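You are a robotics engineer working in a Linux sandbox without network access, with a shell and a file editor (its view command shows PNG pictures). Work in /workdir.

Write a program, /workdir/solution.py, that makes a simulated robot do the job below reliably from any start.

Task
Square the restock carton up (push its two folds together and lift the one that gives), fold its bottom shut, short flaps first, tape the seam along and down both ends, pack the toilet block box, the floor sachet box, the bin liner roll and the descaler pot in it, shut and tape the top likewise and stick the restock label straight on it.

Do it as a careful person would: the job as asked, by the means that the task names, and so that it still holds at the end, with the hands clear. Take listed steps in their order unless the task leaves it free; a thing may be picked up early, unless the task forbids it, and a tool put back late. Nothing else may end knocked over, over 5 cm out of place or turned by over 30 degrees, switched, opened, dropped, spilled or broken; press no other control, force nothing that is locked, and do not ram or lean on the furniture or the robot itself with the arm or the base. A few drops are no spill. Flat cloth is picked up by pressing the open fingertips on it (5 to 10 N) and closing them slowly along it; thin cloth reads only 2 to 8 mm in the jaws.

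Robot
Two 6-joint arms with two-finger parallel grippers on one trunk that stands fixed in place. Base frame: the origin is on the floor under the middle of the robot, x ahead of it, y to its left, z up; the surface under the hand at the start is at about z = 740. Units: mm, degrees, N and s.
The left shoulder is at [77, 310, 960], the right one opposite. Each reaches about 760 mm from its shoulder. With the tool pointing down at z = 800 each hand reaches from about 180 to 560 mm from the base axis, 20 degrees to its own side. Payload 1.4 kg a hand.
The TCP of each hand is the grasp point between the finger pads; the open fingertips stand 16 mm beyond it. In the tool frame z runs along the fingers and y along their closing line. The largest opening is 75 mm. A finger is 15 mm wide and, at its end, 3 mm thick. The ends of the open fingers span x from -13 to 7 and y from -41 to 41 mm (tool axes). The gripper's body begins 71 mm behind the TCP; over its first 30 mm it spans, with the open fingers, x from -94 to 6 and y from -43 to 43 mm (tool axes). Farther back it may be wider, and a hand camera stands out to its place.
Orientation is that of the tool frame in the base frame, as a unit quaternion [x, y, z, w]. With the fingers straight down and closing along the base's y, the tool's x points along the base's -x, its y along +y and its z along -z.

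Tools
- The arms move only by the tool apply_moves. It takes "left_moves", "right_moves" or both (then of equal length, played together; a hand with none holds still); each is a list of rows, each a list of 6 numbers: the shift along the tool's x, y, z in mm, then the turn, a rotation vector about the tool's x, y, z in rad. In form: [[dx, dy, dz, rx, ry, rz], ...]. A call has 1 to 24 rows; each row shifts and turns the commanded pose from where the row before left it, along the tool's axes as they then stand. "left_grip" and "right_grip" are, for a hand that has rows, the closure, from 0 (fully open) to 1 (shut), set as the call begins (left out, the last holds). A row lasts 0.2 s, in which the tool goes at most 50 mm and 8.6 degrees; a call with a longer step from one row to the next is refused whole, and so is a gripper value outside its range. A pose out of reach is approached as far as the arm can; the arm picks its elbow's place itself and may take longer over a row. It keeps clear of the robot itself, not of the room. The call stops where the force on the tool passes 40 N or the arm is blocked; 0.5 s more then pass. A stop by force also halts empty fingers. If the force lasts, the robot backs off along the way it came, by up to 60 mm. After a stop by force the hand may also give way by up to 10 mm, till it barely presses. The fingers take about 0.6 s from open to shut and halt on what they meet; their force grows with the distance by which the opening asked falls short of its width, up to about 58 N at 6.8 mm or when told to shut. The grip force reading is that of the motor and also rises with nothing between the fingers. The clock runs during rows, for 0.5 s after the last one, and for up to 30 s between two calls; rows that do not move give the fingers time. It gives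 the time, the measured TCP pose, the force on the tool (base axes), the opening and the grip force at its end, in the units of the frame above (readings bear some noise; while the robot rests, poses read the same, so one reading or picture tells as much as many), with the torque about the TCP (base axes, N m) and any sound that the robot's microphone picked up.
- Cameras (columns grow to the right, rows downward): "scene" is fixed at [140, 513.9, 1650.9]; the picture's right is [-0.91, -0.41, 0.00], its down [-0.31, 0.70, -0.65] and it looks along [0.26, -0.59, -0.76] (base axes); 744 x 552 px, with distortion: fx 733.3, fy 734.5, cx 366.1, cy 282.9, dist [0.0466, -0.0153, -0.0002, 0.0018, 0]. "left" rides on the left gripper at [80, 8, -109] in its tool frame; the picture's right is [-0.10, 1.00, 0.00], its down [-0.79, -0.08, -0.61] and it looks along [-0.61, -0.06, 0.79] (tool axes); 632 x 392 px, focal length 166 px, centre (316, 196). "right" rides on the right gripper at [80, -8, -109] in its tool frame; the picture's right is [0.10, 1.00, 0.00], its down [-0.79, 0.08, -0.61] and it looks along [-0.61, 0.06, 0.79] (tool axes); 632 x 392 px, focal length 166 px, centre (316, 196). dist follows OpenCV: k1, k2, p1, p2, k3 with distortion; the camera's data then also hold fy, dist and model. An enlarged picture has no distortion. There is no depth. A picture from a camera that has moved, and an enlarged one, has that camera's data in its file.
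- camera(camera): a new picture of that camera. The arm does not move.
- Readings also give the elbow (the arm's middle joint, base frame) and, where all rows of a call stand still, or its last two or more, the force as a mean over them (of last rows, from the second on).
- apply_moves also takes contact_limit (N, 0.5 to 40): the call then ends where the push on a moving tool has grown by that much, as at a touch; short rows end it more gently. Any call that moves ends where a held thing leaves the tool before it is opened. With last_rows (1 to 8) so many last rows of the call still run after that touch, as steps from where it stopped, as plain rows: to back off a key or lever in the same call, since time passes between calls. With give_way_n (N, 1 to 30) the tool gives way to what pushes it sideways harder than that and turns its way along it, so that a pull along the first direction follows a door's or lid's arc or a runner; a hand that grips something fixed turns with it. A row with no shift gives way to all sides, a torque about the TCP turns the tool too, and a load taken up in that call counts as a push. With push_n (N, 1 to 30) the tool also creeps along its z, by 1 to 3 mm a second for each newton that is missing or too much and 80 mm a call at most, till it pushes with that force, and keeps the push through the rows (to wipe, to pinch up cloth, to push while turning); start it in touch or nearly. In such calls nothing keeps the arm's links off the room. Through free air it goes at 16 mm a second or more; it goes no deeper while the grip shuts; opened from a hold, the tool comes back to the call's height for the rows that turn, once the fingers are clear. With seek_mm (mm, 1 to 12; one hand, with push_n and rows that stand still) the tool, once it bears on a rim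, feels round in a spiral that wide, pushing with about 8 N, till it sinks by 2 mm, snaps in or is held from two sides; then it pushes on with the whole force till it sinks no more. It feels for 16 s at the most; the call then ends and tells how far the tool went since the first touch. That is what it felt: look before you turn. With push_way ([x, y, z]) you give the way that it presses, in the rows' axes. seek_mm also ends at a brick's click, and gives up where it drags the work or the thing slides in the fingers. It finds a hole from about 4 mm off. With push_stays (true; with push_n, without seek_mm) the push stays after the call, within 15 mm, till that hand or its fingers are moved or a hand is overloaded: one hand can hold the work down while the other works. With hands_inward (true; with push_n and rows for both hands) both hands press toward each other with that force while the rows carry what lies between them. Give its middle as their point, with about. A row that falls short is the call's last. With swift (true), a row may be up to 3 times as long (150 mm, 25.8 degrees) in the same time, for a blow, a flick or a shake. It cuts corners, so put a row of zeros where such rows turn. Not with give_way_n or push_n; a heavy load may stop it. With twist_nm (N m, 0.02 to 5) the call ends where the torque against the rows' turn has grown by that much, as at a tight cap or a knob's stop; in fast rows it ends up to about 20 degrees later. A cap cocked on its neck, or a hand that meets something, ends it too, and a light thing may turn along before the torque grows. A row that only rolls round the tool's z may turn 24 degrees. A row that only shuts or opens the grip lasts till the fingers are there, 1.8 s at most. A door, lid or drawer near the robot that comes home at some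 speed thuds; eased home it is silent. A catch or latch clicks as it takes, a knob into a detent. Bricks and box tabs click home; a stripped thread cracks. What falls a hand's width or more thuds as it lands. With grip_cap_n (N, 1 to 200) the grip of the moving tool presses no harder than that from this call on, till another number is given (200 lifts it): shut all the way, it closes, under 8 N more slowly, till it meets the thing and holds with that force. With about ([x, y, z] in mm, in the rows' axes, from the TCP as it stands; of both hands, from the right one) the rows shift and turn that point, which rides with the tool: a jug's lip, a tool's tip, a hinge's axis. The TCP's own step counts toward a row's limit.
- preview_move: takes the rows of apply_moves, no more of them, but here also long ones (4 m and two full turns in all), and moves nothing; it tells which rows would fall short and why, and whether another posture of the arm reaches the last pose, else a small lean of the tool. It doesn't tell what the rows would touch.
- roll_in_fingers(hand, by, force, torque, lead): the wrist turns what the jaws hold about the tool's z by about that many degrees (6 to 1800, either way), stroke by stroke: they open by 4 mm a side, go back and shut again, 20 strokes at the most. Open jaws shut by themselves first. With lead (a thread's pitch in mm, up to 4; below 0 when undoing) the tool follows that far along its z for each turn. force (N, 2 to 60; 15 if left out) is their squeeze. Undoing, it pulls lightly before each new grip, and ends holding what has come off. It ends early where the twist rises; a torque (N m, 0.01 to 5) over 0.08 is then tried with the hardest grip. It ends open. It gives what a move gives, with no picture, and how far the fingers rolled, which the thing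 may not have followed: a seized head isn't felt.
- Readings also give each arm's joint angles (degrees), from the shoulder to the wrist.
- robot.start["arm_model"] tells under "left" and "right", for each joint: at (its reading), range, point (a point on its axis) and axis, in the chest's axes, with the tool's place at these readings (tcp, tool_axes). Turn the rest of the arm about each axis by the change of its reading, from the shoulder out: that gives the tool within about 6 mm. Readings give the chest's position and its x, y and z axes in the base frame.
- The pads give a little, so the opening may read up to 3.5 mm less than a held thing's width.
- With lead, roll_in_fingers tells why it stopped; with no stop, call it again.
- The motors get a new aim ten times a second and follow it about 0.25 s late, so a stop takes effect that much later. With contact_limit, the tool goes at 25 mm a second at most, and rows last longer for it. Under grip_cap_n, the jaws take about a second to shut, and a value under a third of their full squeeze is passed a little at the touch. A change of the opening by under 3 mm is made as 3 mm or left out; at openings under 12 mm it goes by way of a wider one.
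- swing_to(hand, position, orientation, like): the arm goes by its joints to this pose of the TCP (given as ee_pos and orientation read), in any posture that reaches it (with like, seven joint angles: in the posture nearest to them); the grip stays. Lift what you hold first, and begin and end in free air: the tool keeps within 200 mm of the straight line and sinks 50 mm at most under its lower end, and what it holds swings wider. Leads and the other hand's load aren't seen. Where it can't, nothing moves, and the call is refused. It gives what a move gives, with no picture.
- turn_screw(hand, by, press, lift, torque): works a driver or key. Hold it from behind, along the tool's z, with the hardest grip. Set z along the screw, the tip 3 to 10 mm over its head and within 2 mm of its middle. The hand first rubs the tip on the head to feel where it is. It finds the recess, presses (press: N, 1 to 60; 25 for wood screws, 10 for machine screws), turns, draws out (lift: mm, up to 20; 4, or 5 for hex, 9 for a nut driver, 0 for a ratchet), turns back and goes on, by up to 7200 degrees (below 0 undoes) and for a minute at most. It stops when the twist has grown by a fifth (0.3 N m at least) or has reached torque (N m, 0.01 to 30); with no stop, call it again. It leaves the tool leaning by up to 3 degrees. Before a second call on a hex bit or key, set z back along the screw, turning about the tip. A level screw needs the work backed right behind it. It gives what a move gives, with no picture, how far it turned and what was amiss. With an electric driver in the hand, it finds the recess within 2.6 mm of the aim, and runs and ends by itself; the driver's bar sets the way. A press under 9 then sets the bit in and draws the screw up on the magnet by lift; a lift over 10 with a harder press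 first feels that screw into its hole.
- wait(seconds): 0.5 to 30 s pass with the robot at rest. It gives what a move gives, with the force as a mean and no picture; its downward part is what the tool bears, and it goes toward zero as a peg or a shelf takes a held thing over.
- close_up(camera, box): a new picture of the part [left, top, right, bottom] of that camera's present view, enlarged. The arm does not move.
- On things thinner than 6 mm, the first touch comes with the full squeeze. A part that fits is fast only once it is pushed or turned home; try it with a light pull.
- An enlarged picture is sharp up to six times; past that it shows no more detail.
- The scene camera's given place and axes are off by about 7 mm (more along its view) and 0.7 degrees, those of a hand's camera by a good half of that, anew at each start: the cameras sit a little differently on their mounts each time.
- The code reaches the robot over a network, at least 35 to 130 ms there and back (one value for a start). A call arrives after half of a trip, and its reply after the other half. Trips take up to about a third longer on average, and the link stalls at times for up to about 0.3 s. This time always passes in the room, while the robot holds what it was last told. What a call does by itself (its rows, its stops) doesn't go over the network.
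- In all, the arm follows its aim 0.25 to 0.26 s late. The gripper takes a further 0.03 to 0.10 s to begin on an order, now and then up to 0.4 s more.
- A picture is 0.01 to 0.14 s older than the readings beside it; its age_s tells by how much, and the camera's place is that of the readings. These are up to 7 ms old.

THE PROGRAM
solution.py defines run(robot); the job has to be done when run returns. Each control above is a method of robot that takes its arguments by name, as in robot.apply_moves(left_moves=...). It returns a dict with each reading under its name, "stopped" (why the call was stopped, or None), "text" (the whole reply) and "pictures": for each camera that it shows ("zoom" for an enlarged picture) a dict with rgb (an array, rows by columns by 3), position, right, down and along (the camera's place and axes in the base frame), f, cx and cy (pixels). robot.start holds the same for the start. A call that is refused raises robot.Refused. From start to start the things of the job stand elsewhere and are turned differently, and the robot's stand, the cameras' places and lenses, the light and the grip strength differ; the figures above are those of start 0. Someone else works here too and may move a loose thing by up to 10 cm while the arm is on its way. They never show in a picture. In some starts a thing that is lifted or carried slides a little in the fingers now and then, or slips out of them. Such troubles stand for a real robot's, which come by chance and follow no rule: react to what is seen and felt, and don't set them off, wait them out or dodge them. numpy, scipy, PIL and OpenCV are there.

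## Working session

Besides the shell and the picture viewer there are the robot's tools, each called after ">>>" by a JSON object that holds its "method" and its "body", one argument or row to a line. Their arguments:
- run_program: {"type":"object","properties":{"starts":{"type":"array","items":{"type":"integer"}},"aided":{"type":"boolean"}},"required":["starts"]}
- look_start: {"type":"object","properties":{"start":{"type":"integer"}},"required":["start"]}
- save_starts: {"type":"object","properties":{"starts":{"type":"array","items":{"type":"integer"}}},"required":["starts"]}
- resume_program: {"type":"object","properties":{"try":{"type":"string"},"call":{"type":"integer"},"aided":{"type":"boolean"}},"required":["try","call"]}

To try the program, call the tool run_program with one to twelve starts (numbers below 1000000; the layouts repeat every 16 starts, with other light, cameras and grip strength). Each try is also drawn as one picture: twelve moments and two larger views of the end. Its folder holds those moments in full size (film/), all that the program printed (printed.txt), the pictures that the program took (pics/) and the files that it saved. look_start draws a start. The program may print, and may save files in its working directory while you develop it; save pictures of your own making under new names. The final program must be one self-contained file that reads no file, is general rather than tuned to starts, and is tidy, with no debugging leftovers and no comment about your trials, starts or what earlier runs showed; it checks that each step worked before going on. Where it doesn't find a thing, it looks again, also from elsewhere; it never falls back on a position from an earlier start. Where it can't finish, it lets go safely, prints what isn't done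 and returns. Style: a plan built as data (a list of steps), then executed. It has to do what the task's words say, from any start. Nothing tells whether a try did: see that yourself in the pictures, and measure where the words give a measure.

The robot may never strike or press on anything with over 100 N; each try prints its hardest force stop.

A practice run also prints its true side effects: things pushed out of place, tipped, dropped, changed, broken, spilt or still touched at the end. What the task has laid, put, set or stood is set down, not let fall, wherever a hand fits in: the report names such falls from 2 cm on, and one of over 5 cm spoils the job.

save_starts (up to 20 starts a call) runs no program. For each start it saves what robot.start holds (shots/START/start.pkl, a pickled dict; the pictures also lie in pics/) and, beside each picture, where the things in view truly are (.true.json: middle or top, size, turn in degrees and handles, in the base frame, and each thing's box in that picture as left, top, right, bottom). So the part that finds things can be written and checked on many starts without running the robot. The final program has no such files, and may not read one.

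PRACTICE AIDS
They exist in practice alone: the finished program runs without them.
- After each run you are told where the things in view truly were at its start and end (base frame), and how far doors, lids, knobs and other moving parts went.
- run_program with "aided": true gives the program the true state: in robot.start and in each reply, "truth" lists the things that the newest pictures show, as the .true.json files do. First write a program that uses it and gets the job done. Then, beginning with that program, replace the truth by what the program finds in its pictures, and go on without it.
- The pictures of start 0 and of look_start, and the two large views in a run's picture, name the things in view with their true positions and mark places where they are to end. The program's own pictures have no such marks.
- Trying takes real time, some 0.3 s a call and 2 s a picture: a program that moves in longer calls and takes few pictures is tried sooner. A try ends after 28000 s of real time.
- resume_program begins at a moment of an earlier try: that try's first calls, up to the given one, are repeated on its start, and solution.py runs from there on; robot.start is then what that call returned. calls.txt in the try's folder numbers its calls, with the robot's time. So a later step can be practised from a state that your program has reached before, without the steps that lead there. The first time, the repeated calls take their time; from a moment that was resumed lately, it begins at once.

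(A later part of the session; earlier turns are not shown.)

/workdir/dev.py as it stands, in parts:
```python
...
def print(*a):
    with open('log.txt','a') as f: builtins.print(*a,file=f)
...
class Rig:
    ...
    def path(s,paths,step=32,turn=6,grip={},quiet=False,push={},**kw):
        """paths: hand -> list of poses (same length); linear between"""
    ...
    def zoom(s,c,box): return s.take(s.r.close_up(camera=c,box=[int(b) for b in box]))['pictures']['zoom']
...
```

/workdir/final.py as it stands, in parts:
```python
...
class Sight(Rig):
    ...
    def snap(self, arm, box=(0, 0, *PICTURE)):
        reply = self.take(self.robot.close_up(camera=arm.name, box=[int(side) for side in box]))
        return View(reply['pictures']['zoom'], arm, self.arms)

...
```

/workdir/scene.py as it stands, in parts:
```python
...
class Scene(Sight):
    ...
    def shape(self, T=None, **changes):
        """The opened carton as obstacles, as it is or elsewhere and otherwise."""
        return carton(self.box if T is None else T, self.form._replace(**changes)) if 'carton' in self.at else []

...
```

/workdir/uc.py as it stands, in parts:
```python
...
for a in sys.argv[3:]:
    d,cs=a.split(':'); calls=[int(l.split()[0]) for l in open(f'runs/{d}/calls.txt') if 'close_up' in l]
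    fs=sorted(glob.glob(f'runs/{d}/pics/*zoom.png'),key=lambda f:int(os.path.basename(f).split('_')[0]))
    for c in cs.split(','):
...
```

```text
truly, parts that move: restock carton left bottom flap turns from 90 (shut) to 0 (open) degrees: 0 at the start, 0 to 131.5 on the way, 89.7 at the end; restock carton front bottom flap turns from 90 (shut) to 0 (open) degrees: 0 at the start, -43.6 to 90.3 on the way, 90 at the end; restock carton left wall turns from 90 (shut) to 0 (open) degrees: 2 at the start, 2 to 135 on the way, 87.8 at the end; restock carton back bottom flap turns from 90 (shut) to 0 (open) degrees: 0 at the start, -43.3 to 90.2 on the way, 90 at the end; restock carton back wall turns from 90 (shut) to 0 (open) degrees: 178 at the start, 45 to 178 on the way, 92.2 at the end; restock carton left top flap turns from 90 (shut) to 0 (open) degrees: 0 at the start, 0 to 126.2 on the way, 89.7 at the end; restock carton right bottom flap turns from 90 (shut) to 0 (open) degrees: -0 at the start, -0 to 132.5 on the way, 89.7 at the end; restock carton front top flap turns from 90 (shut) to 0 (open) degrees: 0 at the start, -36.7 to 90.2 on the way, 90 at the end
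0 s: find the things
59 s: make room for the carton
Could not make room for the carton: the bin liner roll was not where it had been.
140 s: make room for the carton
165 s: square the carton up
222 s: stand it bottom up
255 s: lay the tape gun ready
276 s: spread the long bottom flaps
309 s: fold the short bottom flaps in
348 s: bend the near bottom flap over them
392 s: shut the near bottom flap
413 s: bend the far bottom flap
437 s: shut the far bottom flap
453 s: tape the bottom
558 s: lay the carton on its side
621 s: stand it on its bottom
664 s: spread the long top flaps
703 s: pack the toilet block box
752 s: pack the floor sachet box
805 s: pack the bin liner roll
842 s: pack the descaler pot
893 s: lay the tape gun ready
893 s: spread the long top flaps
893 s: fold the short top flaps in
921 s: bend the near top flap over them
963 s: shut the near top flap
981 s: bend the far top flap
1007 s: shut the far top flap
1022 s: tape the top
1130 s: put the tape gun back
1152 s: turn the carton for the label
1184 s: peel the label off
1214 s: lay the label on the carton
1239 s: press the label down
1310 s: draw the hands clear
The job is done.

start 113: the program ran to its end; ended at 1273 s after 578 calls; force stops 0; side effects: none; picture: runs/080_start113/film.png
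truly, at the start (base frame, mm): toilet block box middle [417.0, 139.0, 760.0], turned -17.0 degrees; restock carton inside top [456.0, -98.0, 828.0], turned -60.0 degrees; floor sachet box middle [554.0, 183.0, 758.0], turned 84.0 degrees; bin liner roll middle [458.0, 308.0, 758.0], turned -130.0 degrees; descaler pot middle [576.0, 290.0, 760.0], turned 150.0 degrees; restock label middle [748.0, 93.0, 815.0], turned -67.0 degrees; restock carton left bottom flap middle [399.0, -90.0, 749.0], turned to 0.0 degrees (shut 90.0, open 0.0); restock carton front bottom flap middle [413.0, -123.0, 742.0], turned to 0.0 degrees (shut 90.0, open 0.0); restock carton left wall middle [477.0, -46.0, 749.0], turned to 2.0 degrees (shut 90.0, open 0.0); restock carton back bottom flap middle [497.0, -270.0, 752.0], turned to 0.0 degrees (shut 90.0, open 0.0); restock carton left top flap middle [555.0, -1.0, 749.0], turned to 0.0 degrees (shut 90.0, open 0.0); restock carton right bottom flap middle [518.0, -299.0, 745.0], turned to -0.0 degrees (shut 90.0, open 0.0); restock carton front top flap middle [576.0, -30.0, 742.0], turned to 0.0 degrees (shut 90.0, open 0.0); restock carton back wall middle [578.0, -224.0, 752.0], turned to 178.0 degrees (shut 90.0, open 0.0); restock carton right wall middle [596.0, -254.0, 745.0], turned to 2.0 degrees (shut 90.0, open 0.0); restock carton back top flap middle [660.0, -177.0, 752.0], turned to 0.0 degrees (shut 90.0, open 0.0)
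truly, at the end (base frame, mm): restock carton middle [546.0, -44.0, 792.0], turned -42.0 degrees; toilet block box middle [487.0, -52.0, 767.0], turned 141.0 degrees; restock carton inside top [488.0, -108.0, 748.0], turned -42.0 degrees; floor sachet box middle [568.0, -107.0, 765.0], turned 136.0 degrees; bin liner roll middle [441.0, -99.0, 765.0], turned 140.0 degrees; restock label middle [476.0, -122.0, 845.0], turned -42.0 degrees; restock carton back wall middle [435.0, -177.0, 792.0], turned to 92.2 degrees (shut 90.0, open 0.0); restock carton back top flap middle [464.0, -145.0, 843.0], turned to 90.0 degrees (shut 90.0, open 0.0); red tape gun middle [583.0, -486.0, 769.0], turned 10.0 degrees; restock carton right top flap middle [548.0, -164.0, 839.0], turned to 89.7 degrees (shut 90.0, open 0.0); restock carton back bottom flap middle [464.0, -145.0, 742.0], turned to 90.0 degrees (shut 90.0, open 0.0); restock carton right wall middle [581.0, -192.0, 792.0], turned to 87.8 degrees (shut 90.0, open 0.0); restock carton left top flap middle [433.0, -56.0, 839.0], turned to 89.7 degrees (shut 90.0, open 0.0)
truly, parts that move: restock carton left bottom flap turns from 90 (shut) to 0 (open) degrees: 0 at the start, 0 to 131.3 on the way, 89.7 at the end; restock carton front bottom flap turns from 90 (shut) to 0 (open) degrees: 0 at the start, -45.2 to 90.3 on the way, 90 at the end; restock carton left wall turns from 90 (shut) to 0 (open) degrees: 2 at the start, 2 to 135 on the way, 87.8 at the end; restock carton back bottom flap turns from 90 (shut) to 0 (open) degrees: 0 at the start, -24.5 to 90 on the way, 90 at the end; restock carton left top flap turns from 90 (shut) to 0 (open) degrees: 0 at the start, 0 to 126.2 on the way, 89.7 at the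 end; restock carton right bottom flap turns from 90 (shut) to 0 (open) degrees: -0 at the start, -0.1 to 133.2 on the way, 89.7 at the end; restock carton front top flap turns from 90 (shut) to 0 (open) degrees: 0 at the start, -21.5 to 89.9 on the way, 89.8 at the end; restock carton back wall turns from 90 (shut) to 0 (open) degrees: 178 at the start, 45 to 178 on the way, 92.2 at the end
0 s: find the things
58 s: make room for the carton
160 s: square the carton up
244 s: stand it bottom up
281 s: lay the tape gun ready
300 s: spread the long bottom flaps
332 s: fold the short bottom flaps in
370 s: bend the near bottom flap over them
415 s: shut the near bottom flap
437 s: bend the far bottom flap
460 s: shut the far bottom flap
477 s: tape the bottom
583 s: lay the carton on its side
649 s: stand it on its bottom
649 s: spread the long top flaps
711 s: pack the toilet block box
751 s: pack the floor sachet box
788 s: pack the bin liner roll
868 s: pack the descaler pot
914 s: lay the tape gun ready
914 s: spread the long top flaps
914 s: fold the short top flaps in
940 s: bend the near top flap over them
984 s: shut the near top flap
1002 s: bend the far top flap
1026 s: shut the far top flap
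1042 s: tape the top
1147 s: put the tape gun back
1167 s: turn the carton for the label
1167 s: peel the label off
1184 s: lay the label on the carton
1212 s: press the label down
1267 s: draw the hands clear
The job is done.

start 114: the program ran to its end; ended at 1284 s after 580 calls; force stops 0; side effects: none; picture: runs/080_start114/film.png
truly, at the start (base frame, mm): toilet block box middle [296.0, 132.0, 760.0], turned -75.0 degrees; restock carton inside top [329.0, -114.0, 828.0], turned -97.0 degrees; floor sachet box middle [403.0, 83.0, 758.0], turned -142.0 degrees; bin liner roll middle [275.0, 302.0, 758.0], turned -86.0 degrees; descaler pot middle [372.0, 310.0, 760.0], turned 21.0 degrees; restock label middle [579.0, 194.0, 815.0], turned -105.0 degrees; restock carton left bottom flap middle [288.0, -74.0, 749.0], turned to 0.0 degrees (shut 90.0, open 0.0); restock carton front bottom flap middle [280.0, -108.0, 742.0], turned to 0.0 degrees (shut 90.0, open 0.0); restock carton left wall middle [378.0, -85.0, 749.0], turned to 2.0 degrees (shut 90.0, open 0.0); restock carton back bottom flap middle [258.0, -277.0, 752.0], turned to 0.0 degrees (shut 90.0, open 0.0); restock carton left top flap middle [467.0, -97.0, 749.0], turned to 0.0 degrees (shut 90.0, open 0.0); restock carton back wall middle [352.0, -288.0, 752.0], turned to 178.0 degrees (shut 90.0, open 0.0); restock carton front top flap middle [466.0, -132.0, 742.0], turned to 0.0 degrees (shut 90.0, open 0.0); restock carton right bottom flap middle [258.0, -312.0, 745.0], turned to -0.0 degrees (shut 90.0, open 0.0); restock carton right wall middle [347.0, -324.0, 745.0], turned to 2.0 degrees (shut 90.0, open 0.0); label feeder middle [604.0, 187.0,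 777.0], turned -105.0 degrees
truly, at the end (base frame, mm): restock carton middle [550.0, -104.0, 792.0], turned -82.0 degrees; toilet block box middle [501.0, -65.0, 767.0], turned -78.0 degrees; restock carton inside top [464.0, -117.0, 748.0], turned -82.0 degrees; floor sachet box middle [519.0, -172.0, 765.0], turned -70.0 degrees; bin liner roll middle [436.0, -86.0, 765.0], turned 101.0 degrees; descaler pot middle [456.0, -178.0, 768.0], turned -42.0 degrees; restock label middle [451.0, -119.0, 845.0], turned -82.0 degrees; red tape gun middle [449.0, -545.0, 769.0], turned -1.0 degrees; restock carton right top flap middle [474.0, -198.0, 839.0], turned to 89.8 degrees (shut 90.0, open 0.0); restock carton right wall middle [482.0, -241.0, 792.0], turned to 87.7 degrees (shut 90.0, open 0.0); restock carton back top flap middle [422.0, -130.0, 843.0], turned to 90.0 degrees (shut 90.0, open 0.0); restock carton back wall middle [379.0, -136.0, 792.0], turned to 92.3 degrees (shut 90.0, open 0.0); restock carton front top flap middle [507.0, -111.0, 843.0], turned to 90.0 degrees (shut 90.0, open 0.0); restock carton back bottom flap middle [422.0, -130.0, 742.0], turned to 90.0 degrees (shut 90.0, open 0.0)
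truly, parts that move: restock carton left bottom flap turns from 90 (shut) to 0 (open) degrees: 0 at the start, 0 to 131 on the way, 89.7 at the end; restock carton front bottom flap turns from 90 (shut) to 0 (open) degrees: 0 at the start, -43.8 to 90.3 on the way, 90 at the end; restock carton left wall turns from 90 (shut) to 0 (open) degrees: 2 at the start, 2 to 135 on the way, 87.7 at the end; restock carton back bottom flap turns from 90 (shut) to 0 (open) degrees: 0 at the start, -44.1 to 90.3 on the way, 90 at the end; restock carton left top flap turns from 90 (shut) to 0 (open) degrees: 0 at the start, 0 to 126.2 on the way, 89.8 at the end; restock carton back wall turns from 90 (shut) to 0 (open) degrees: 178 at the start, 45 to 178 on the way, 92.3 at the end; restock carton front top flap turns from 90 (shut) to 0 (open) degrees: 0 at the start, -38.5 to 90.2 on the way, 90 at the end; restock carton right bottom flap turns from 90 (shut) to 0 (open) degrees: -0 at the start, -0 to 134.2 on the way, 89.7 at the end
0 s: find the things
60 s: make room for the carton
119 s: square the carton up
180 s: stand it bottom up
214 s: lay the tape gun ready
234 s: spread the long bottom flaps
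265 s: fold the short bottom flaps in
305 s: bend the near bottom flap over them
350 s: shut the near bottom flap
370 s: bend the far bottom flap
394 s: shut the far bottom flap
411 s: tape the bottom
518 s: lay the carton on its side
580 s: stand it on its bottom
625 s: spread the long top flaps
663 s: pack the toilet block box
717 s: pack the floor sachet box
756 s: pack the bin liner roll
835 s: pack the descaler pot
876 s: lay the tape gun ready
876 s: spread the long top flaps
876 s: fold the short top flaps in
904 s: bend the near top flap over them
946 s: shut the near top flap
963 s: bend the far top flap
985 s: shut the far top flap
1005 s: tape the top
1115 s: put the tape gun back
1138 s: turn the carton for the label
1167 s: peel the label off
1190 s: lay the label on the carton
1218 s: press the label down
1279 s: draw the hands clear
The job is done.

start 115: the program ran to its end; ended at 1274 s after 572 calls; force stops 0; side effects: none; picture: runs/080_start115/film.png
truly, at the start (base frame, mm): toilet block box middle [295.0, 161.0, 760.0], turned 71.0 degrees; restock carton inside top [400.0, -77.0, 828.0], turned -95.0 degrees; floor sachet box middle [407.0, 116.0, 758.0], turned -104.0 degrees; bin liner roll middle [286.0, 319.0, 758.0], turned -54.0 degrees; descaler pot middle [471.0, 304.0, 760.0], turned 151.0 degrees; restock label middle [610.0, 218.0, 815.0], turned -121.0 degrees; restock carton left bottom flap middle [359.0, -37.0, 749.0], turned to 0.0 degrees (shut 90.0, open 0.0); restock carton front bottom flap middle [351.0, -72.0, 742.0], turned to 0.0 degrees (shut 90.0, open 0.0); restock carton left wall middle [448.0, -46.0, 749.0], turned to 2.0 degrees (shut 90.0, open 0.0); restock carton back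 bottom flap middle [335.0, -241.0, 752.0], turned to 0.0 degrees (shut 90.0, open 0.0); restock carton back wall middle [429.0, -250.0, 752.0], turned to 178.0 degrees (shut 90.0, open 0.0); restock carton right bottom flap middle [336.0, -276.0, 745.0], turned to -0.0 degrees (shut 90.0, open 0.0); restock carton left top flap middle [538.0, -54.0, 749.0], turned to 0.0 degrees (shut 90.0, open 0.0); restock carton front top flap middle [538.0, -90.0, 742.0], turned to 0.0 degrees (shut 90.0, open 0.0); restock carton right wall middle [425.0, -285.0, 745.0], turned to 2.0 degrees (shut 90.0, open 0.0); restock carton back top flap middle [522.0, -259.0, 752.0], turned to 0.0 degrees (shut 90.0, open 0.0)
truly, at the end (base frame, mm): restock carton middle [535.0, -112.0, 792.0], turned -83.0 degrees; toilet block box middle [486.0, -71.0, 767.0], turned 97.0 degrees; restock carton inside top [449.0, -122.0, 748.0], turned -83.0 degrees; floor sachet box middle [499.0, -172.0, 765.0], turned 110.0 degrees; bin liner roll middle [422.0, -86.0, 765.0], turned 97.0 degrees; descaler pot middle [442.0, -185.0, 768.0], turned 89.0 degrees; restock label middle [440.0, -128.0, 845.0], turned -83.0 degrees; red tape gun middle [459.0, -503.0, 769.0], turned 26.0 degrees; restock carton right wall middle [463.0, -247.0, 792.0], turned to 87.7 degrees (shut 90.0, open 0.0); restock carton right top flap middle [457.0, -204.0, 839.0], turned to 89.7 degrees (shut 90.0, open 0.0); restock carton back top flap middle [406.0, -134.0, 843.0], turned to 90.0 degrees (shut 90.0, open 0.0); restock carton back wall middle [363.0, -139.0, 792.0], turned to 92.3 degrees (shut 90.0, open 0.0); restock carton front top flap middle [492.0, -117.0, 843.0], turned to 89.8 degrees (shut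 90.0, open 0.0); restock carton back bottom flap middle [406.0, -134.0, 742.0], turned to 90.0 degrees (shut 90.0, open 0.0)
truly, parts that move: restock carton left bottom flap turns from 90 (shut) to 0 (open) degrees: 0 at the start, 0 to 131.5 on the way, 89.7 at the end; restock carton front bottom flap turns from 90 (shut) to 0 (open) degrees: 0 at the start, -43.7 to 90.3 on the way, 90 at the end; restock carton left wall turns from 90 (shut) to 0 (open) degrees: 2 at the start, 2 to 135 on the way, 87.7 at the end; restock carton back bottom flap turns from 90 (shut) to 0 (open) degrees: 0 at the start, -43.8 to 90.2 on the way, 90 at the end; restock carton back wall turns from 90 (shut) to 0 (open) degrees: 178 at the start, 45 to 178 on the way, 92.3 at the end; restock carton right bottom flap turns from 90 (shut) to 0 (open) degrees: -0 at the start, -0 to 132.2 on the way, 89.7 at the end; restock carton left top flap turns from 90 (shut) to 0 (open) degrees: 0 at the start, 0 to 126.2 on the way, 89.7 at the end; restock carton front top flap turns from 90 (shut) to 0 (open) degrees: 0 at the start, -33.6 to 89.9 on the way, 89.8 at the end
0 s: find the things
59 s: make room for the carton
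120 s: square the carton up
184 s: stand it bottom up
216 s: lay the tape gun ready
238 s: spread the long bottom flaps
268 s: fold the short bottom flaps in
301 s: bend the near bottom flap over them
344 s: shut the near bottom flap
366 s: bend the far bottom flap
389 s: shut the far bottom flap
407 s: tape the bottom
512 s: lay the carton on its side
572 s: stand it on its bottom
613 s: spread the long top flaps
648 s: pack the toilet block box
716 s: pack the floor sachet box
757 s: pack the bin liner roll
831 s: pack the descaler pot
873 s: lay the tape gun ready
873 s: spread the long top flaps
873 s: fold the short top flaps in
898 s: bend the near top flap over them
945 s: shut the near top flap
962 s: bend the far top flap
987 s: shut the far top flap
1004 s: tape the top
1111 s: put the tape gun back
1131 s: turn the carton for the label
1162 s: peel the label off
1180 s: lay the label on the carton
1208 s: press the label down
1269 s: draw the hands clear
The job is done.

start 116: the program ran to its end; ended at 1355 s after 630 calls; force stops 0; side effects: none; picture: runs/080_start116/film.png
truly, at the start (base frame, mm): restock carton middle [528.0, -138.0, 742.0], turned -91.0 degrees; toilet block box middle [523.0, 133.0, 760.0], turned -23.0 degrees; restock carton inside top [484.0, -137.0, 828.0], turned -91.0 degrees; floor sachet box middle [325.0, -61.0, 758.0], turned 50.0 degrees; bin liner roll middle [613.0, 249.0, 758.0], turned -164.0 degrees; descaler pot middle [394.0, 131.0, 760.0], turned -111.0 degrees; restock label middle [665.0, 113.0, 815.0], turned -91.0 degrees; restock carton left bottom flap middle [439.0, -102.0, 749.0], turned to 0.0 degrees (shut 90.0, open 0.0); restock carton front bottom flap middle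 [434.0, -137.0, 742.0], turned to 0.0 degrees (shut 90.0, open 0.0); restock carton left wall middle [529.0, -103.0, 749.0], turned to 2.0 degrees (shut 90.0, open 0.0); restock carton back bottom flap middle [432.0, -307.0, 752.0], turned to 0.0 degrees (shut 90.0, open 0.0); restock carton back wall middle [526.0, -308.0, 752.0], turned to 178.0 degrees (shut 90.0, open 0.0); restock carton left top flap middle [619.0, -104.0, 749.0], turned to 0.0 degrees (shut 90.0, open 0.0); restock carton front top flap middle [622.0, -139.0, 742.0], turned to 0.0 degrees (shut 90.0, open 0.0); restock carton back top flap middle [620.0, -309.0, 752.0], turned to 0.0 degrees (shut 90.0, open 0.0)
truly, at the end (base frame, mm): restock carton middle [576.0, -113.0, 792.0], turned -85.0 degrees; toilet block box middle [524.0, -65.0, 767.0], turned 98.0 degrees; restock carton inside top [489.0, -121.0, 748.0], turned -85.0 degrees; floor sachet box middle [538.0, -177.0, 765.0], turned -74.0 degrees; bin liner roll middle [463.0, -95.0, 765.0], turned 97.0 degrees; descaler pot middle [471.0, -181.0, 768.0], turned -112.0 degrees; restock label middle [479.0, -121.0, 845.0], turned -86.0 degrees; red tape gun middle [494.0, -611.0, 769.0], turned 14.0 degrees; restock carton right wall middle [501.0, -245.0, 792.0], turned to 87.7 degrees (shut 90.0, open 0.0); restock carton right top flap middle [495.0, -202.0, 839.0], turned to 89.7 degrees (shut 90.0, open 0.0); restock carton back top flap middle [446.0, -131.0, 843.0], turned to 89.9 degrees (shut 90.0, open 0.0); restock carton back wall middle [403.0, -135.0, 792.0], turned to 92.3 degrees (shut 90.0, open 0.0); restock carton back bottom flap middle [446.0, -131.0, 742.0], turned to 90.0 degrees (shut 90.0, open 0.0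); restock carton front top flap middle [533.0, -117.0, 843.0], turned to 89.7 degrees (shut 90.0, open 0.0)
truly, parts that move: restock carton left bottom flap turns from 90 (shut) to 0 (open) degrees: 0 at the start, 0 to 130.8 on the way, 89.7 at the end; restock carton front bottom flap turns from 90 (shut) to 0 (open) degrees: 0 at the start, -45.1 to 90.3 on the way, 90 at the end; restock carton left wall turns from 90 (shut) to 0 (open) degrees: 2 at the start, 2 to 135 on the way, 87.7 at the end; restock carton back bottom flap turns from 90 (shut) to 0 (open) degrees: 0 at the start, -31.6 to 90 on the way, 90 at the end; restock carton back wall turns from 90 (shut) to 0 (open) degrees: 178 at the start, 45 to 178 on the way, 92.3 at the end; restock carton left top flap turns from 90 (shut) to 0 (open) degrees: 0 at the start, 0 to 126.3 on the way, 89.7 at the end; restock carton front top flap turns from 90 (shut) to 0 (open) degrees: 0 at the start, -33.3 to 89.7 on the way, 89.7 at the end; restock carton back top flap turns from 90 (shut) to 0 (open) degrees: 0 at the start, -44.8 to 90.3 on the way, 89.9 at the end
0 s: find the things
58 s: make room for the carton
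112 s: square the carton up
181 s: stand it bottom up
215 s: lay the tape gun ready
234 s: spread the long bottom flaps
265 s: fold the short bottom flaps in
304 s: bend the near bottom flap over them
347 s: shut the near bottom flap
365 s: bend the far bottom flap
388 s: shut the far bottom flap
405 s: tape the bottom
510 s: lay the carton on its side
567 s: stand it on its bottom
608 s: spread the long top flaps
643 s: pack the toilet block box
Could not pack the toilet block box: the robot stopped: stopped in row 5 (left hand): the held thing left the tool; the commanded pose is now the measured one.
682 s: pack the toilet block box
764 s: pack the floor sachet box
800 s: pack the bin liner roll
907 s: pack the descaler pot
952 s: lay the tape gun ready
952 s: spread the long top flaps
952 s: fold the short top flaps in
980 s: bend the near top flap over them
1022 s: shut the near top flap
1040 s: bend the far top flap
1063 s: shut the far top flap
1079 s: tape the top
1190 s: put the tape gun back
1211 s: turn the carton for the label
1241 s: peel the label off
1265 s: lay the label on the carton
1290 s: press the label down
1350 s: draw the hands clear
The job is done.

start 117: the program ran to its end; ended at 1451 s after 624 calls; force stops 0; side effects: none; picture: runs/080_start117/film.png
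truly, at the start (base frame, mm): restock carton middle [327.0, -169.0, 742.0], turned -147.0 degrees; toilet block box middle [483.0, 9.0, 760.0], turned -18.0 degrees; restock carton inside top [302.0, -131.0, 828.0], turned -147.0 degrees; floor sachet box middle [623.0, 205.0, 758.0], turned -138.0 degrees; bin liner roll middle [642.0, -16.0, 758.0], turned -151.0 degrees; descaler pot middle [421.0, 92.0, 760.0], turned 120.0 degrees; restock label middle [727.0, -107.0, 815.0], turned -164.0 degrees; restock carton left wall middle [356.0, -150.0, 749.0], turned to 2.0 degrees (shut 90.0, open 0.0); restock carton left bottom flap middle [307.0, -74.0, 749.0], turned to 0.0 degrees (shut 90.0, open 0.0); restock carton front bottom flap middle [275.0, -90.0, 742.0], turned to 0.0 degrees (shut 90.0, open 0.0); restock carton left top flap middle [405.0, -225.0, 749.0], turned to 0.0 degrees (shut 90.0, open 0.0); restock carton front top flap middle [378.0, -247.0, 742.0], turned to 0.0 degrees (shut 90.0, open 0.0); restock carton back wall middle [184.0, -261.0, 752.0], turned to 178.0 degrees (shut 90.0, open 0.0); restock carton back bottom flap middle [133.0, -183.0, 752.0], turned to 0.0 degrees (shut 90.0, open 0.0); restock carton back top flap middle [236.0, -340.0, 752.0], turned to 0.0 degrees (shut 90.0, open 0.0); carton leaflet middle [493.0, -480.0, 873.0], turned -135.0 degrees
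truly, at the end (base frame, mm): restock carton middle [528.0, -133.0, 792.0], turned -96.0 degrees; toilet block box middle [486.0, -81.0, 767.0], turned -93.0 degrees; restock carton inside top [442.0, -123.0, 748.0], turned -96.0 degrees; bin liner roll middle [416.0, -91.0, 765.0], turned -95.0 degrees; descaler pot middle [411.0, -192.0, 768.0], turned 105.0 degrees; restock label middle [427.0, -120.0, 845.0], turned -95.0 degrees; carton leaflet middle [511.0, -495.0, 873.0], turned -139.0 degrees; red tape gun middle [142.0, -584.0, 769.0], turned -47.0 degrees; restock carton right wall middle [428.0, -248.0, 792.0], turned to 87.7 degrees (shut 90.0, open 0.0); restock carton right top flap middle [431.0, -205.0, 839.0], turned to 89.8 degrees (shut 90.0, open 0.0); restock carton back top flap middle [398.0, -125.0, 843.0], turned to 90.1 degrees (shut 90.0, open 0.0); restock carton back wall middle [355.0, -121.0, 792.0], turned to 92.3 degrees (shut 90.0, open 0.0); restock carton front top flap middle [485.0, -128.0, 843.0], turned to 90.1 degrees (shut 90.0, open 0.0); restock carton back bottom flap middle [398.0, -125.0, 742.0], turned to 90.0 degrees (shut 90.0, open 0.0)
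truly, parts that move: restock carton left wall turns from 90 (shut) to 0 (open) degrees: 2 at the start, 2 to 135 on the way, 87.7 at the end; restock carton left bottom flap turns from 90 (shut) to 0 (open) degrees: 0 at the start, 0 to 134.6 on the way, 89.7 at the end; restock carton front bottom flap turns from 90 (shut) to 0 (open) degrees: 0 at the start, -43.4 to 90.3 on the way, 90 at the end; restock carton left top flap turns from 90 (shut) to 0 (open) degrees: 0 at the start, 0 to 126.2 on the way, 89.8 at the end; restock carton front top flap turns from 90 (shut) to 0 (open) degrees: 0 at the start, -35.9 to 90.3 on the way, 90.1 at the end; restock carton back wall turns from 90 (shut) to 0 (open) degrees: 178 at the start, 45 to 178 on the way, 92.3 at the end; restock carton back bottom flap turns from 90 (shut) to 0 (open) degrees: 0 at the start, -41.3 to 90.3 on the way, 90 at the end; restock carton back top flap turns from 90 (shut) to 0 (open) degrees: 0 at the start, -43.1 to 90.3 on the way, 90.1 at the end
0 s: find the things
60 s: make room for the carton
227 s: square the carton up
290 s: stand it bottom up
326 s: lay the tape gun ready
349 s: spread the long bottom flaps
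382 s: fold the short bottom flaps in
424 s: bend the near bottom flap over them
466 s: shut the near bottom flap
486 s: bend the far bottom flap
510 s: shut the far bottom flap
527 s: tape the bottom
647 s: lay the carton on its side
715 s: stand it on its bottom
757 s: spread the long top flaps
801 s: pack the toilet block box
858 s: pack the floor sachet box
908 s: pack the bin liner roll
975 s: pack the descaler pot
1014 s: lay the tape gun ready
1014 s: spread the long top flaps
1014 s: fold the short top flaps in
1046 s: bend the near top flap over them
1090 s: shut the near top flap
1110 s: bend the far top flap
1135 s: shut the far top flap
1153 s: tape the top
1283 s: put the tape gun back
1304 s: turn the carton for the label
1338 s: peel the label off
1362 s: lay the label on the carton
1387 s: press the label down
1446 s: draw the hands clear
The job is done.

start 118: the program ran to its end; ended at 1367 s after 628 calls; force stops 0; side effects: none; picture: runs/080_start118/film.png
truly, at the start (base frame, mm): restock carton middle [501.0, -135.0, 742.0], turned -79.0 degrees; toilet block box middle [502.0, 60.0, 760.0], turned -27.0 degrees; restock carton inside top [458.0, -144.0, 828.0], turned -79.0 degrees; floor sachet box middle [576.0, 195.0, 758.0], turned 142.0 degrees; bin liner roll middle [429.0, 190.0, 758.0], turned -56.0 degrees; descaler pot middle [636.0, 92.0, 760.0], turned 126.0 degrees; restock label middle [726.0, 149.0, 815.0], turned -87.0 degrees; restock carton front bottom flap middle [409.0, -153.0, 742.0], turned to 0.0 degrees (shut 90.0, open 0.0); restock carton left bottom flap middle [406.0, -118.0, 749.0], turned to 0.0 degrees (shut 90.0, open 0.0); restock carton back bottom flap middle [442.0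, -320.0, 752.0], turned to 0.0 degrees (shut 90.0, open 0.0); restock carton left wall middle [495.0, -101.0, 749.0], turned to 2.0 degrees (shut 90.0, open 0.0); restock carton right bottom flap middle [452.0, -354.0, 745.0], turned to -0.0 degrees (shut 90.0, open 0.0); restock carton back wall middle [534.0, -302.0, 752.0], turned to 178.0 degrees (shut 90.0, open 0.0); restock carton right wall middle [540.0, -337.0, 745.0], turned to 2.0 degrees (shut 90.0, open 0.0); restock carton left top flap middle [583.0, -84.0, 749.0], turned to 0.0 degrees (shut 90.0, open 0.0); restock carton front top flap middle [593.0, -117.0, 742.0], turned to 0.0 degrees (shut 90.0, open 0.0)
truly, at the end (base frame, mm): restock carton middle [521.0, -110.0, 792.0], turned -79.0 degrees; toilet block box middle [466.0, -70.0, 767.0], turned 104.0 degrees; restock carton inside top [436.0, -127.0, 748.0], turned -79.0 degrees; bin liner roll middle [406.0, -104.0, 765.0], turned 105.0 degrees; descaler pot middle [431.0, -188.0, 768.0], turned 57.0 degrees; restock label middle [427.0, -134.0, 845.0], turned -83.0 degrees; restock carton right top flap middle [450.0, -208.0, 839.0], turned to 89.8 degrees (shut 90.0, open 0.0); restock carton right wall middle [460.0, -250.0, 792.0], turned to 87.8 degrees (shut 90.0, open 0.0); restock carton back top flap middle [394.0, -142.0, 843.0], turned to 90.0 degrees (shut 90.0, open 0.0); restock carton back wall middle [352.0, -150.0, 792.0], turned to 92.2 degrees (shut 90.0, open 0.0); red tape gun middle [588.0, -535.0, 769.0], turned -2.0 degrees; restock carton front top flap middle [479.0, -118.0, 843.0], turned to 90.0 degrees (shut 90.0, open 0.0); restock carton back bottom flap middle [394.0, -142.0, 742.0], turned to 90.0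 degrees (shut 90.0, open 0.0); restock carton left top flap middle [423.0, -53.0, 839.0], turned to 89.8 degrees (shut 90.0, open 0.0)
truly, parts that move: restock carton front bottom flap turns from 90 (shut) to 0 (open) degrees: 0 at the start, -43.7 to 90.3 on the way, 90 at the end; restock carton left bottom flap turns from 90 (shut) to 0 (open) degrees: 0 at the start, 0 to 131.7 on the way, 89.7 at the end; restock carton back bottom flap turns from 90 (shut) to 0 (open) degrees: 0 at the start, -35.3 to 90.1 on the way, 90 at the end; restock carton left wall turns from 90 (shut) to 0 (open) degrees: 2 at the start, 2 to 135 on the way, 87.8 at the end; restock carton right bottom flap turns from 90 (shut) to 0 (open) degrees: -0 at the start, -0 to 132.3 on the way, 89.7 at the end; restock carton back wall turns from 90 (shut) to 0 (open) degrees: 178 at the start, 45 to 178 on the way, 92.2 at the end; restock carton right wall turns from 90 (shut) to 0 (open) degrees: 2 at the start, 2 to 135 on the way, 87.8 at the end; restock carton left top flap turns from 90 (shut) to 0 (open) degrees: 0 at the start, 0 to 126.2 on the way, 89.8 at the end
0 s: find the things
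60 s: make room for the carton
116 s: square the carton up
200 s: stand it bottom up
235 s: lay the tape gun ready
258 s: spread the long bottom flaps
300 s: fold the short bottom flaps in
339 s: bend the near bottom flap over them
384 s: shut the near bottom flap
405 s: bend the far bottom flap
428 s: shut the far bottom flap
445 s: tape the bottom
551 s: lay the carton on its side
Could not lay the carton on its side: the carton is not to be found.
664 s: lay the carton on its side
664 s: stand it on its bottom
664 s: spread the long top flaps
723 s: pack the toilet block box
818 s: pack the floor sachet box
864 s: pack the bin liner roll
912 s: pack the descaler pot
957 s: lay the tape gun ready
957 s: spread the long top flaps
957 s: fold the short top flaps in
984 s: bend the near top flap over them
1029 s: shut the near top flap
1046 s: bend the far top flap
1068 s: shut the far top flap
1086 s: tape the top
1194 s: put the tape gun back
1218 s: turn the carton for the label
1251 s: peel the label off
1275 s: lay the label on the carton
1303 s: press the label down
1363 s: draw the hands clear
The job is done.

start 119: the program ran to its end; ended at 1340 s after 613 calls; force stops 0; side effects: none; picture: runs/080_start119/film.png
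truly, at the start (base frame, mm): restock carton middle [470.0, -35.0, 742.0], turned -90.0 degrees; toilet block box middle [365.0, 351.0, 760.0], turned -37.0 degrees; restock carton inside top [425.0, -35.0, 828.0], turned -90.0 degrees; floor sachet box middle [362.0, 162.0, 758.0], turned 135.0 degrees; bin liner roll middle [390.0, 265.0, 758.0], turned 1.0 degrees; descaler pot middle [559.0, 176.0, 760.0], turned 116.0 degrees; restock label middle [645.0, 215.0, 815.0], turned -90.0 degrees; restock carton front bottom flap middle [376.0, -35.0, 742.0], turned to 0.0 degrees (shut 90.0, open 0.0); restock carton back bottom flap middle [376.0, -205.0, 752.0], turned to 0.0 degrees (shut 90.0, open 0.0); restock carton left bottom flap middle [380.0, 0.0, 749.0], turned to 0.0 degrees (shut 90.0, open 0.0); restock carton right bottom flap middle [380.0, -240.0, 745.0], turned to -0.0 degrees (shut 90.0, open 0.0); restock carton back wall middle [470.0, -205.0, 752.0], turned to 178.0 degrees (shut 90.0, open 0.0); restock carton left wall middle [470.0, 0.0, 749.0], turned to 2.0 degrees (shut 90.0, open 0.0); restock carton right wall middle [470.0, -240.0, 745.0], turned to 2.0 degrees (shut 90.0, open 0.0); restock carton front top flap middle [564.0, -35.0, 742.0], turned to 0.0 degrees (shut 90.0, open 0.0); restock carton back top flap middle [564.0, -205.0, 752.0], turned to 0.0 degrees (shut 90.0, open 0.0)
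truly, at the end (base frame, mm): restock carton middle [550.0, -110.0, 792.0], turned -79.0 degrees; toilet block box middle [499.0, -74.0, 767.0], turned 103.0 degrees; restock carton inside top [465.0, -126.0, 748.0], turned -79.0 degrees; floor sachet box middle [520.0, -175.0, 765.0], turned 110.0 degrees; bin liner roll middle [438.0, -94.0, 765.0], turned 102.0 degrees; descaler pot middle [454.0, -184.0, 768.0], turned 86.0 degrees; restock label middle [455.0, -137.0, 845.0], turned -82.0 degrees; red tape gun middle [499.0, -473.0, 769.0], turned 10.0 degrees; restock carton right top flap middle [478.0, -207.0, 839.0], turned to 89.7 degrees (shut 90.0, open 0.0); restock carton right wall middle [488.0, -249.0, 792.0], turned to 87.8 degrees (shut 90.0, open 0.0); restock carton back top flap middle [423.0, -141.0, 843.0], turned to 90.0 degrees (shut 90.0, open 0.0); restock carton back wall middle [381.0, -149.0, 792.0], turned to 92.2 degrees (shut 90.0, open 0.0); restock carton back bottom flap middle [423.0, -141.0, 742.0], turned to 90.0 degrees (shut 90.0, open 0.0); restock carton front top flap middle [508.0, -118.0, 843.0], turned to 90.0 degrees (shut 90.0, open 0.0)
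truly, parts that move: restock carton front bottom flap turns from 90 (shut) to 0 (open) degrees: 0 at the start, -44.6 to 90.3 on the way, 90 at the end; restock carton back bottom flap turns from 90 (shut) to 0 (open) degrees: 0 at the start, -32.1 to 90.1 on the way, 90 at the end; restock carton left bottom flap turns from 90 (shut) to 0 (open) degrees: 0 at the start, 0 to 131.8 on the way, 89.7 at the end; restock carton right bottom flap turns from 90 (shut) to 0 (open) degrees: -0 at the start, -0 to 135 on the way, 89.7 at the end; restock carton back wall turns from 90 (shut) to 0 (open) degrees: 178 at the start, 45 to 178 on the way, 92.2 at the end; restock carton left wall turns from 90 (shut) to 0 (open) degrees: 2 at the start, 2 to 135 on the way, 87.8 at the end; restock carton right wall turns from 90 (shut) to 0 (open) degrees: 2 at the start, 2 to 135 on the way, 87.8 at the end; restock carton front top flap turns from 90 (shut) to 0 (open) degrees: 0 at the start, -38.3 to 90 on the way, 90 at the end
0 s: find the things
60 s: make room for the carton
115 s: square the carton up
173 s: stand it bottom up
207 s: lay the tape gun ready
230 s: spread the long bottom flaps
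262 s: fold the short bottom flaps in
300 s: bend the near bottom flap over them
347 s: shut the near bottom flap
370 s: bend the far bottom flap
393 s: shut the far bottom flap
409 s: tape the bottom
513 s: lay the carton on its side
577 s: stand it on its bottom
622 s: spread the long top flaps
660 s: pack the toilet block box
Could not pack the toilet block box: the toilet block box was not where it had been.
690 s: pack the toilet block box
756 s: pack the floor sachet box
809 s: pack the bin liner roll
882 s: pack the descaler pot
932 s: lay the tape gun ready
932 s: spread the long top flaps
932 s: fold the short top flaps in
957 s: bend the near top flap over them
1000 s: shut the near top flap
1018 s: bend the far top flap
1042 s: shut the far top flap
1058 s: tape the top
1169 s: put the tape gun back
1190 s: turn the carton for the label
1223 s: peel the label off
1251 s: lay the label on the carton
1277 s: press the label down
1335 s: draw the hands clear
The job is done.
```

```bash
cd /workdir && cp solution.py final_v2.py && ls runs/080_start108/film && python3 - <<'EOF'
import cv2,glob
for f in sorted(glob.glob('runs/080_start108/film/*'))[-3:]+['runs/080_start108/film.png']: print(f,cv2.imread(f).shape)
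EOF
```

```text
00_0s.png
01_37s.png
02_108s.png
03_161s.png
04_226s.png
05_332s.png
06_415s.png
07_577s.png
08_802s.png
09_989s.png
10_1157s.png
11_1323s.png
runs/080_start108/film/09_989s.png (400, 640, 3)
runs/080_start108/film/10_1157s.png (400, 640, 3)
runs/080_start108/film/11_1323s.png (400, 640, 3)
runs/080_start108/film.png (1000, 1280, 3)
```

View /workdir/runs/080_start118/film.png

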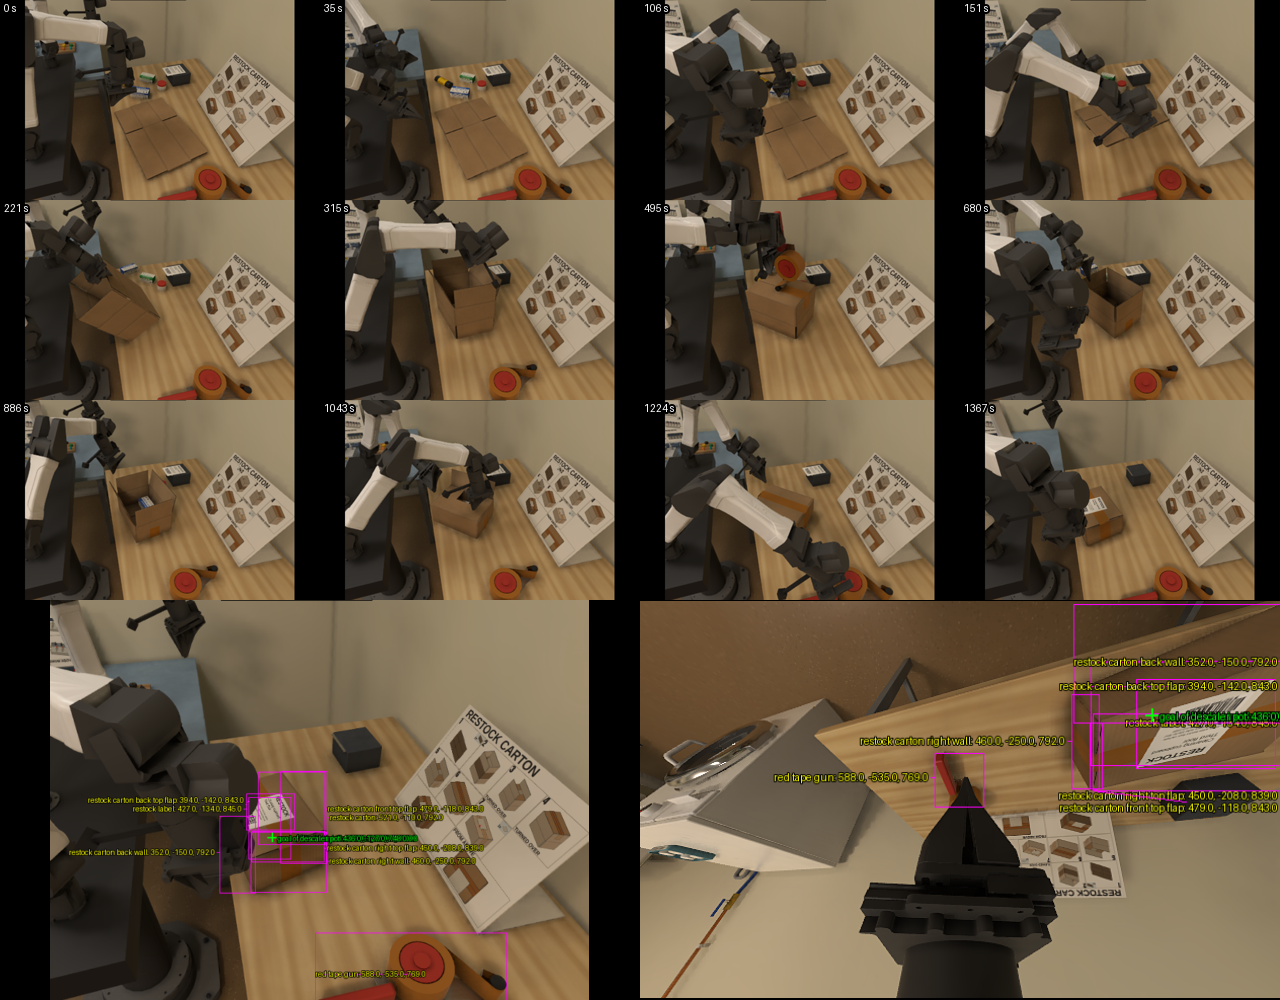

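```bash
cd /workdir && cat > m1.py <<'EOF'
import cv2,glob,os,re,numpy as np
def tile(i,t,W=400,H=260):
    s=min(W/i.shape[1],H/i.shape[0]); i=cv2.resize(i,None,fx=s,fy=s,interpolation=cv2.INTER_AREA)[:H,:W]; o=np.zeros((H,W,3),np.uint8); o[:i.shape[0],:i.shape[1]]=i; cv2.putText(o,t,(4,18),0,.6,(0,255,255),2); return o
def pics(s):
    d=f'runs/080_start{s}'; t=[float(l.split()[1]) for l in open(d+'/calls.txt') if 'close_up' in l]
    fs=sorted(glob.glob(d+'/pics/*zoom.png'),key=lambda f:int(os.path.basename(f).split('_')[0])); return list(zip(t,fs))
def when(s,what): return [float(l.split()[0]) for l in open(f'runs/080_start{s}/printed.txt') if what in l and l[0].isdigit()][-1]
def sheet(ims,name,cols=4): cv2.imwrite(name,np.vstack([np.hstack(ims[k:k+cols]) for k in range(0,len(ims),cols)]))
S=range(108,120)
sheet([tile(cv2.imread(pics(s)[-1][1]),str(s)) for s in S],'v/a.png')
sheet([tile(cv2.imread([f for t,f in pics(s) if t<=when(s,'fold the short top')+0.6][-1]),str(s)) for s in S],'v/b.png')
sheet([tile(cv2.imread(sorted(glob.glob(f'runs/080_start{s}/film/*'))[-1])[40:380,100:560],str(s)) for s in S],'v/c.png')
EOF
python3 m1.py
```

```text
(no output)
```

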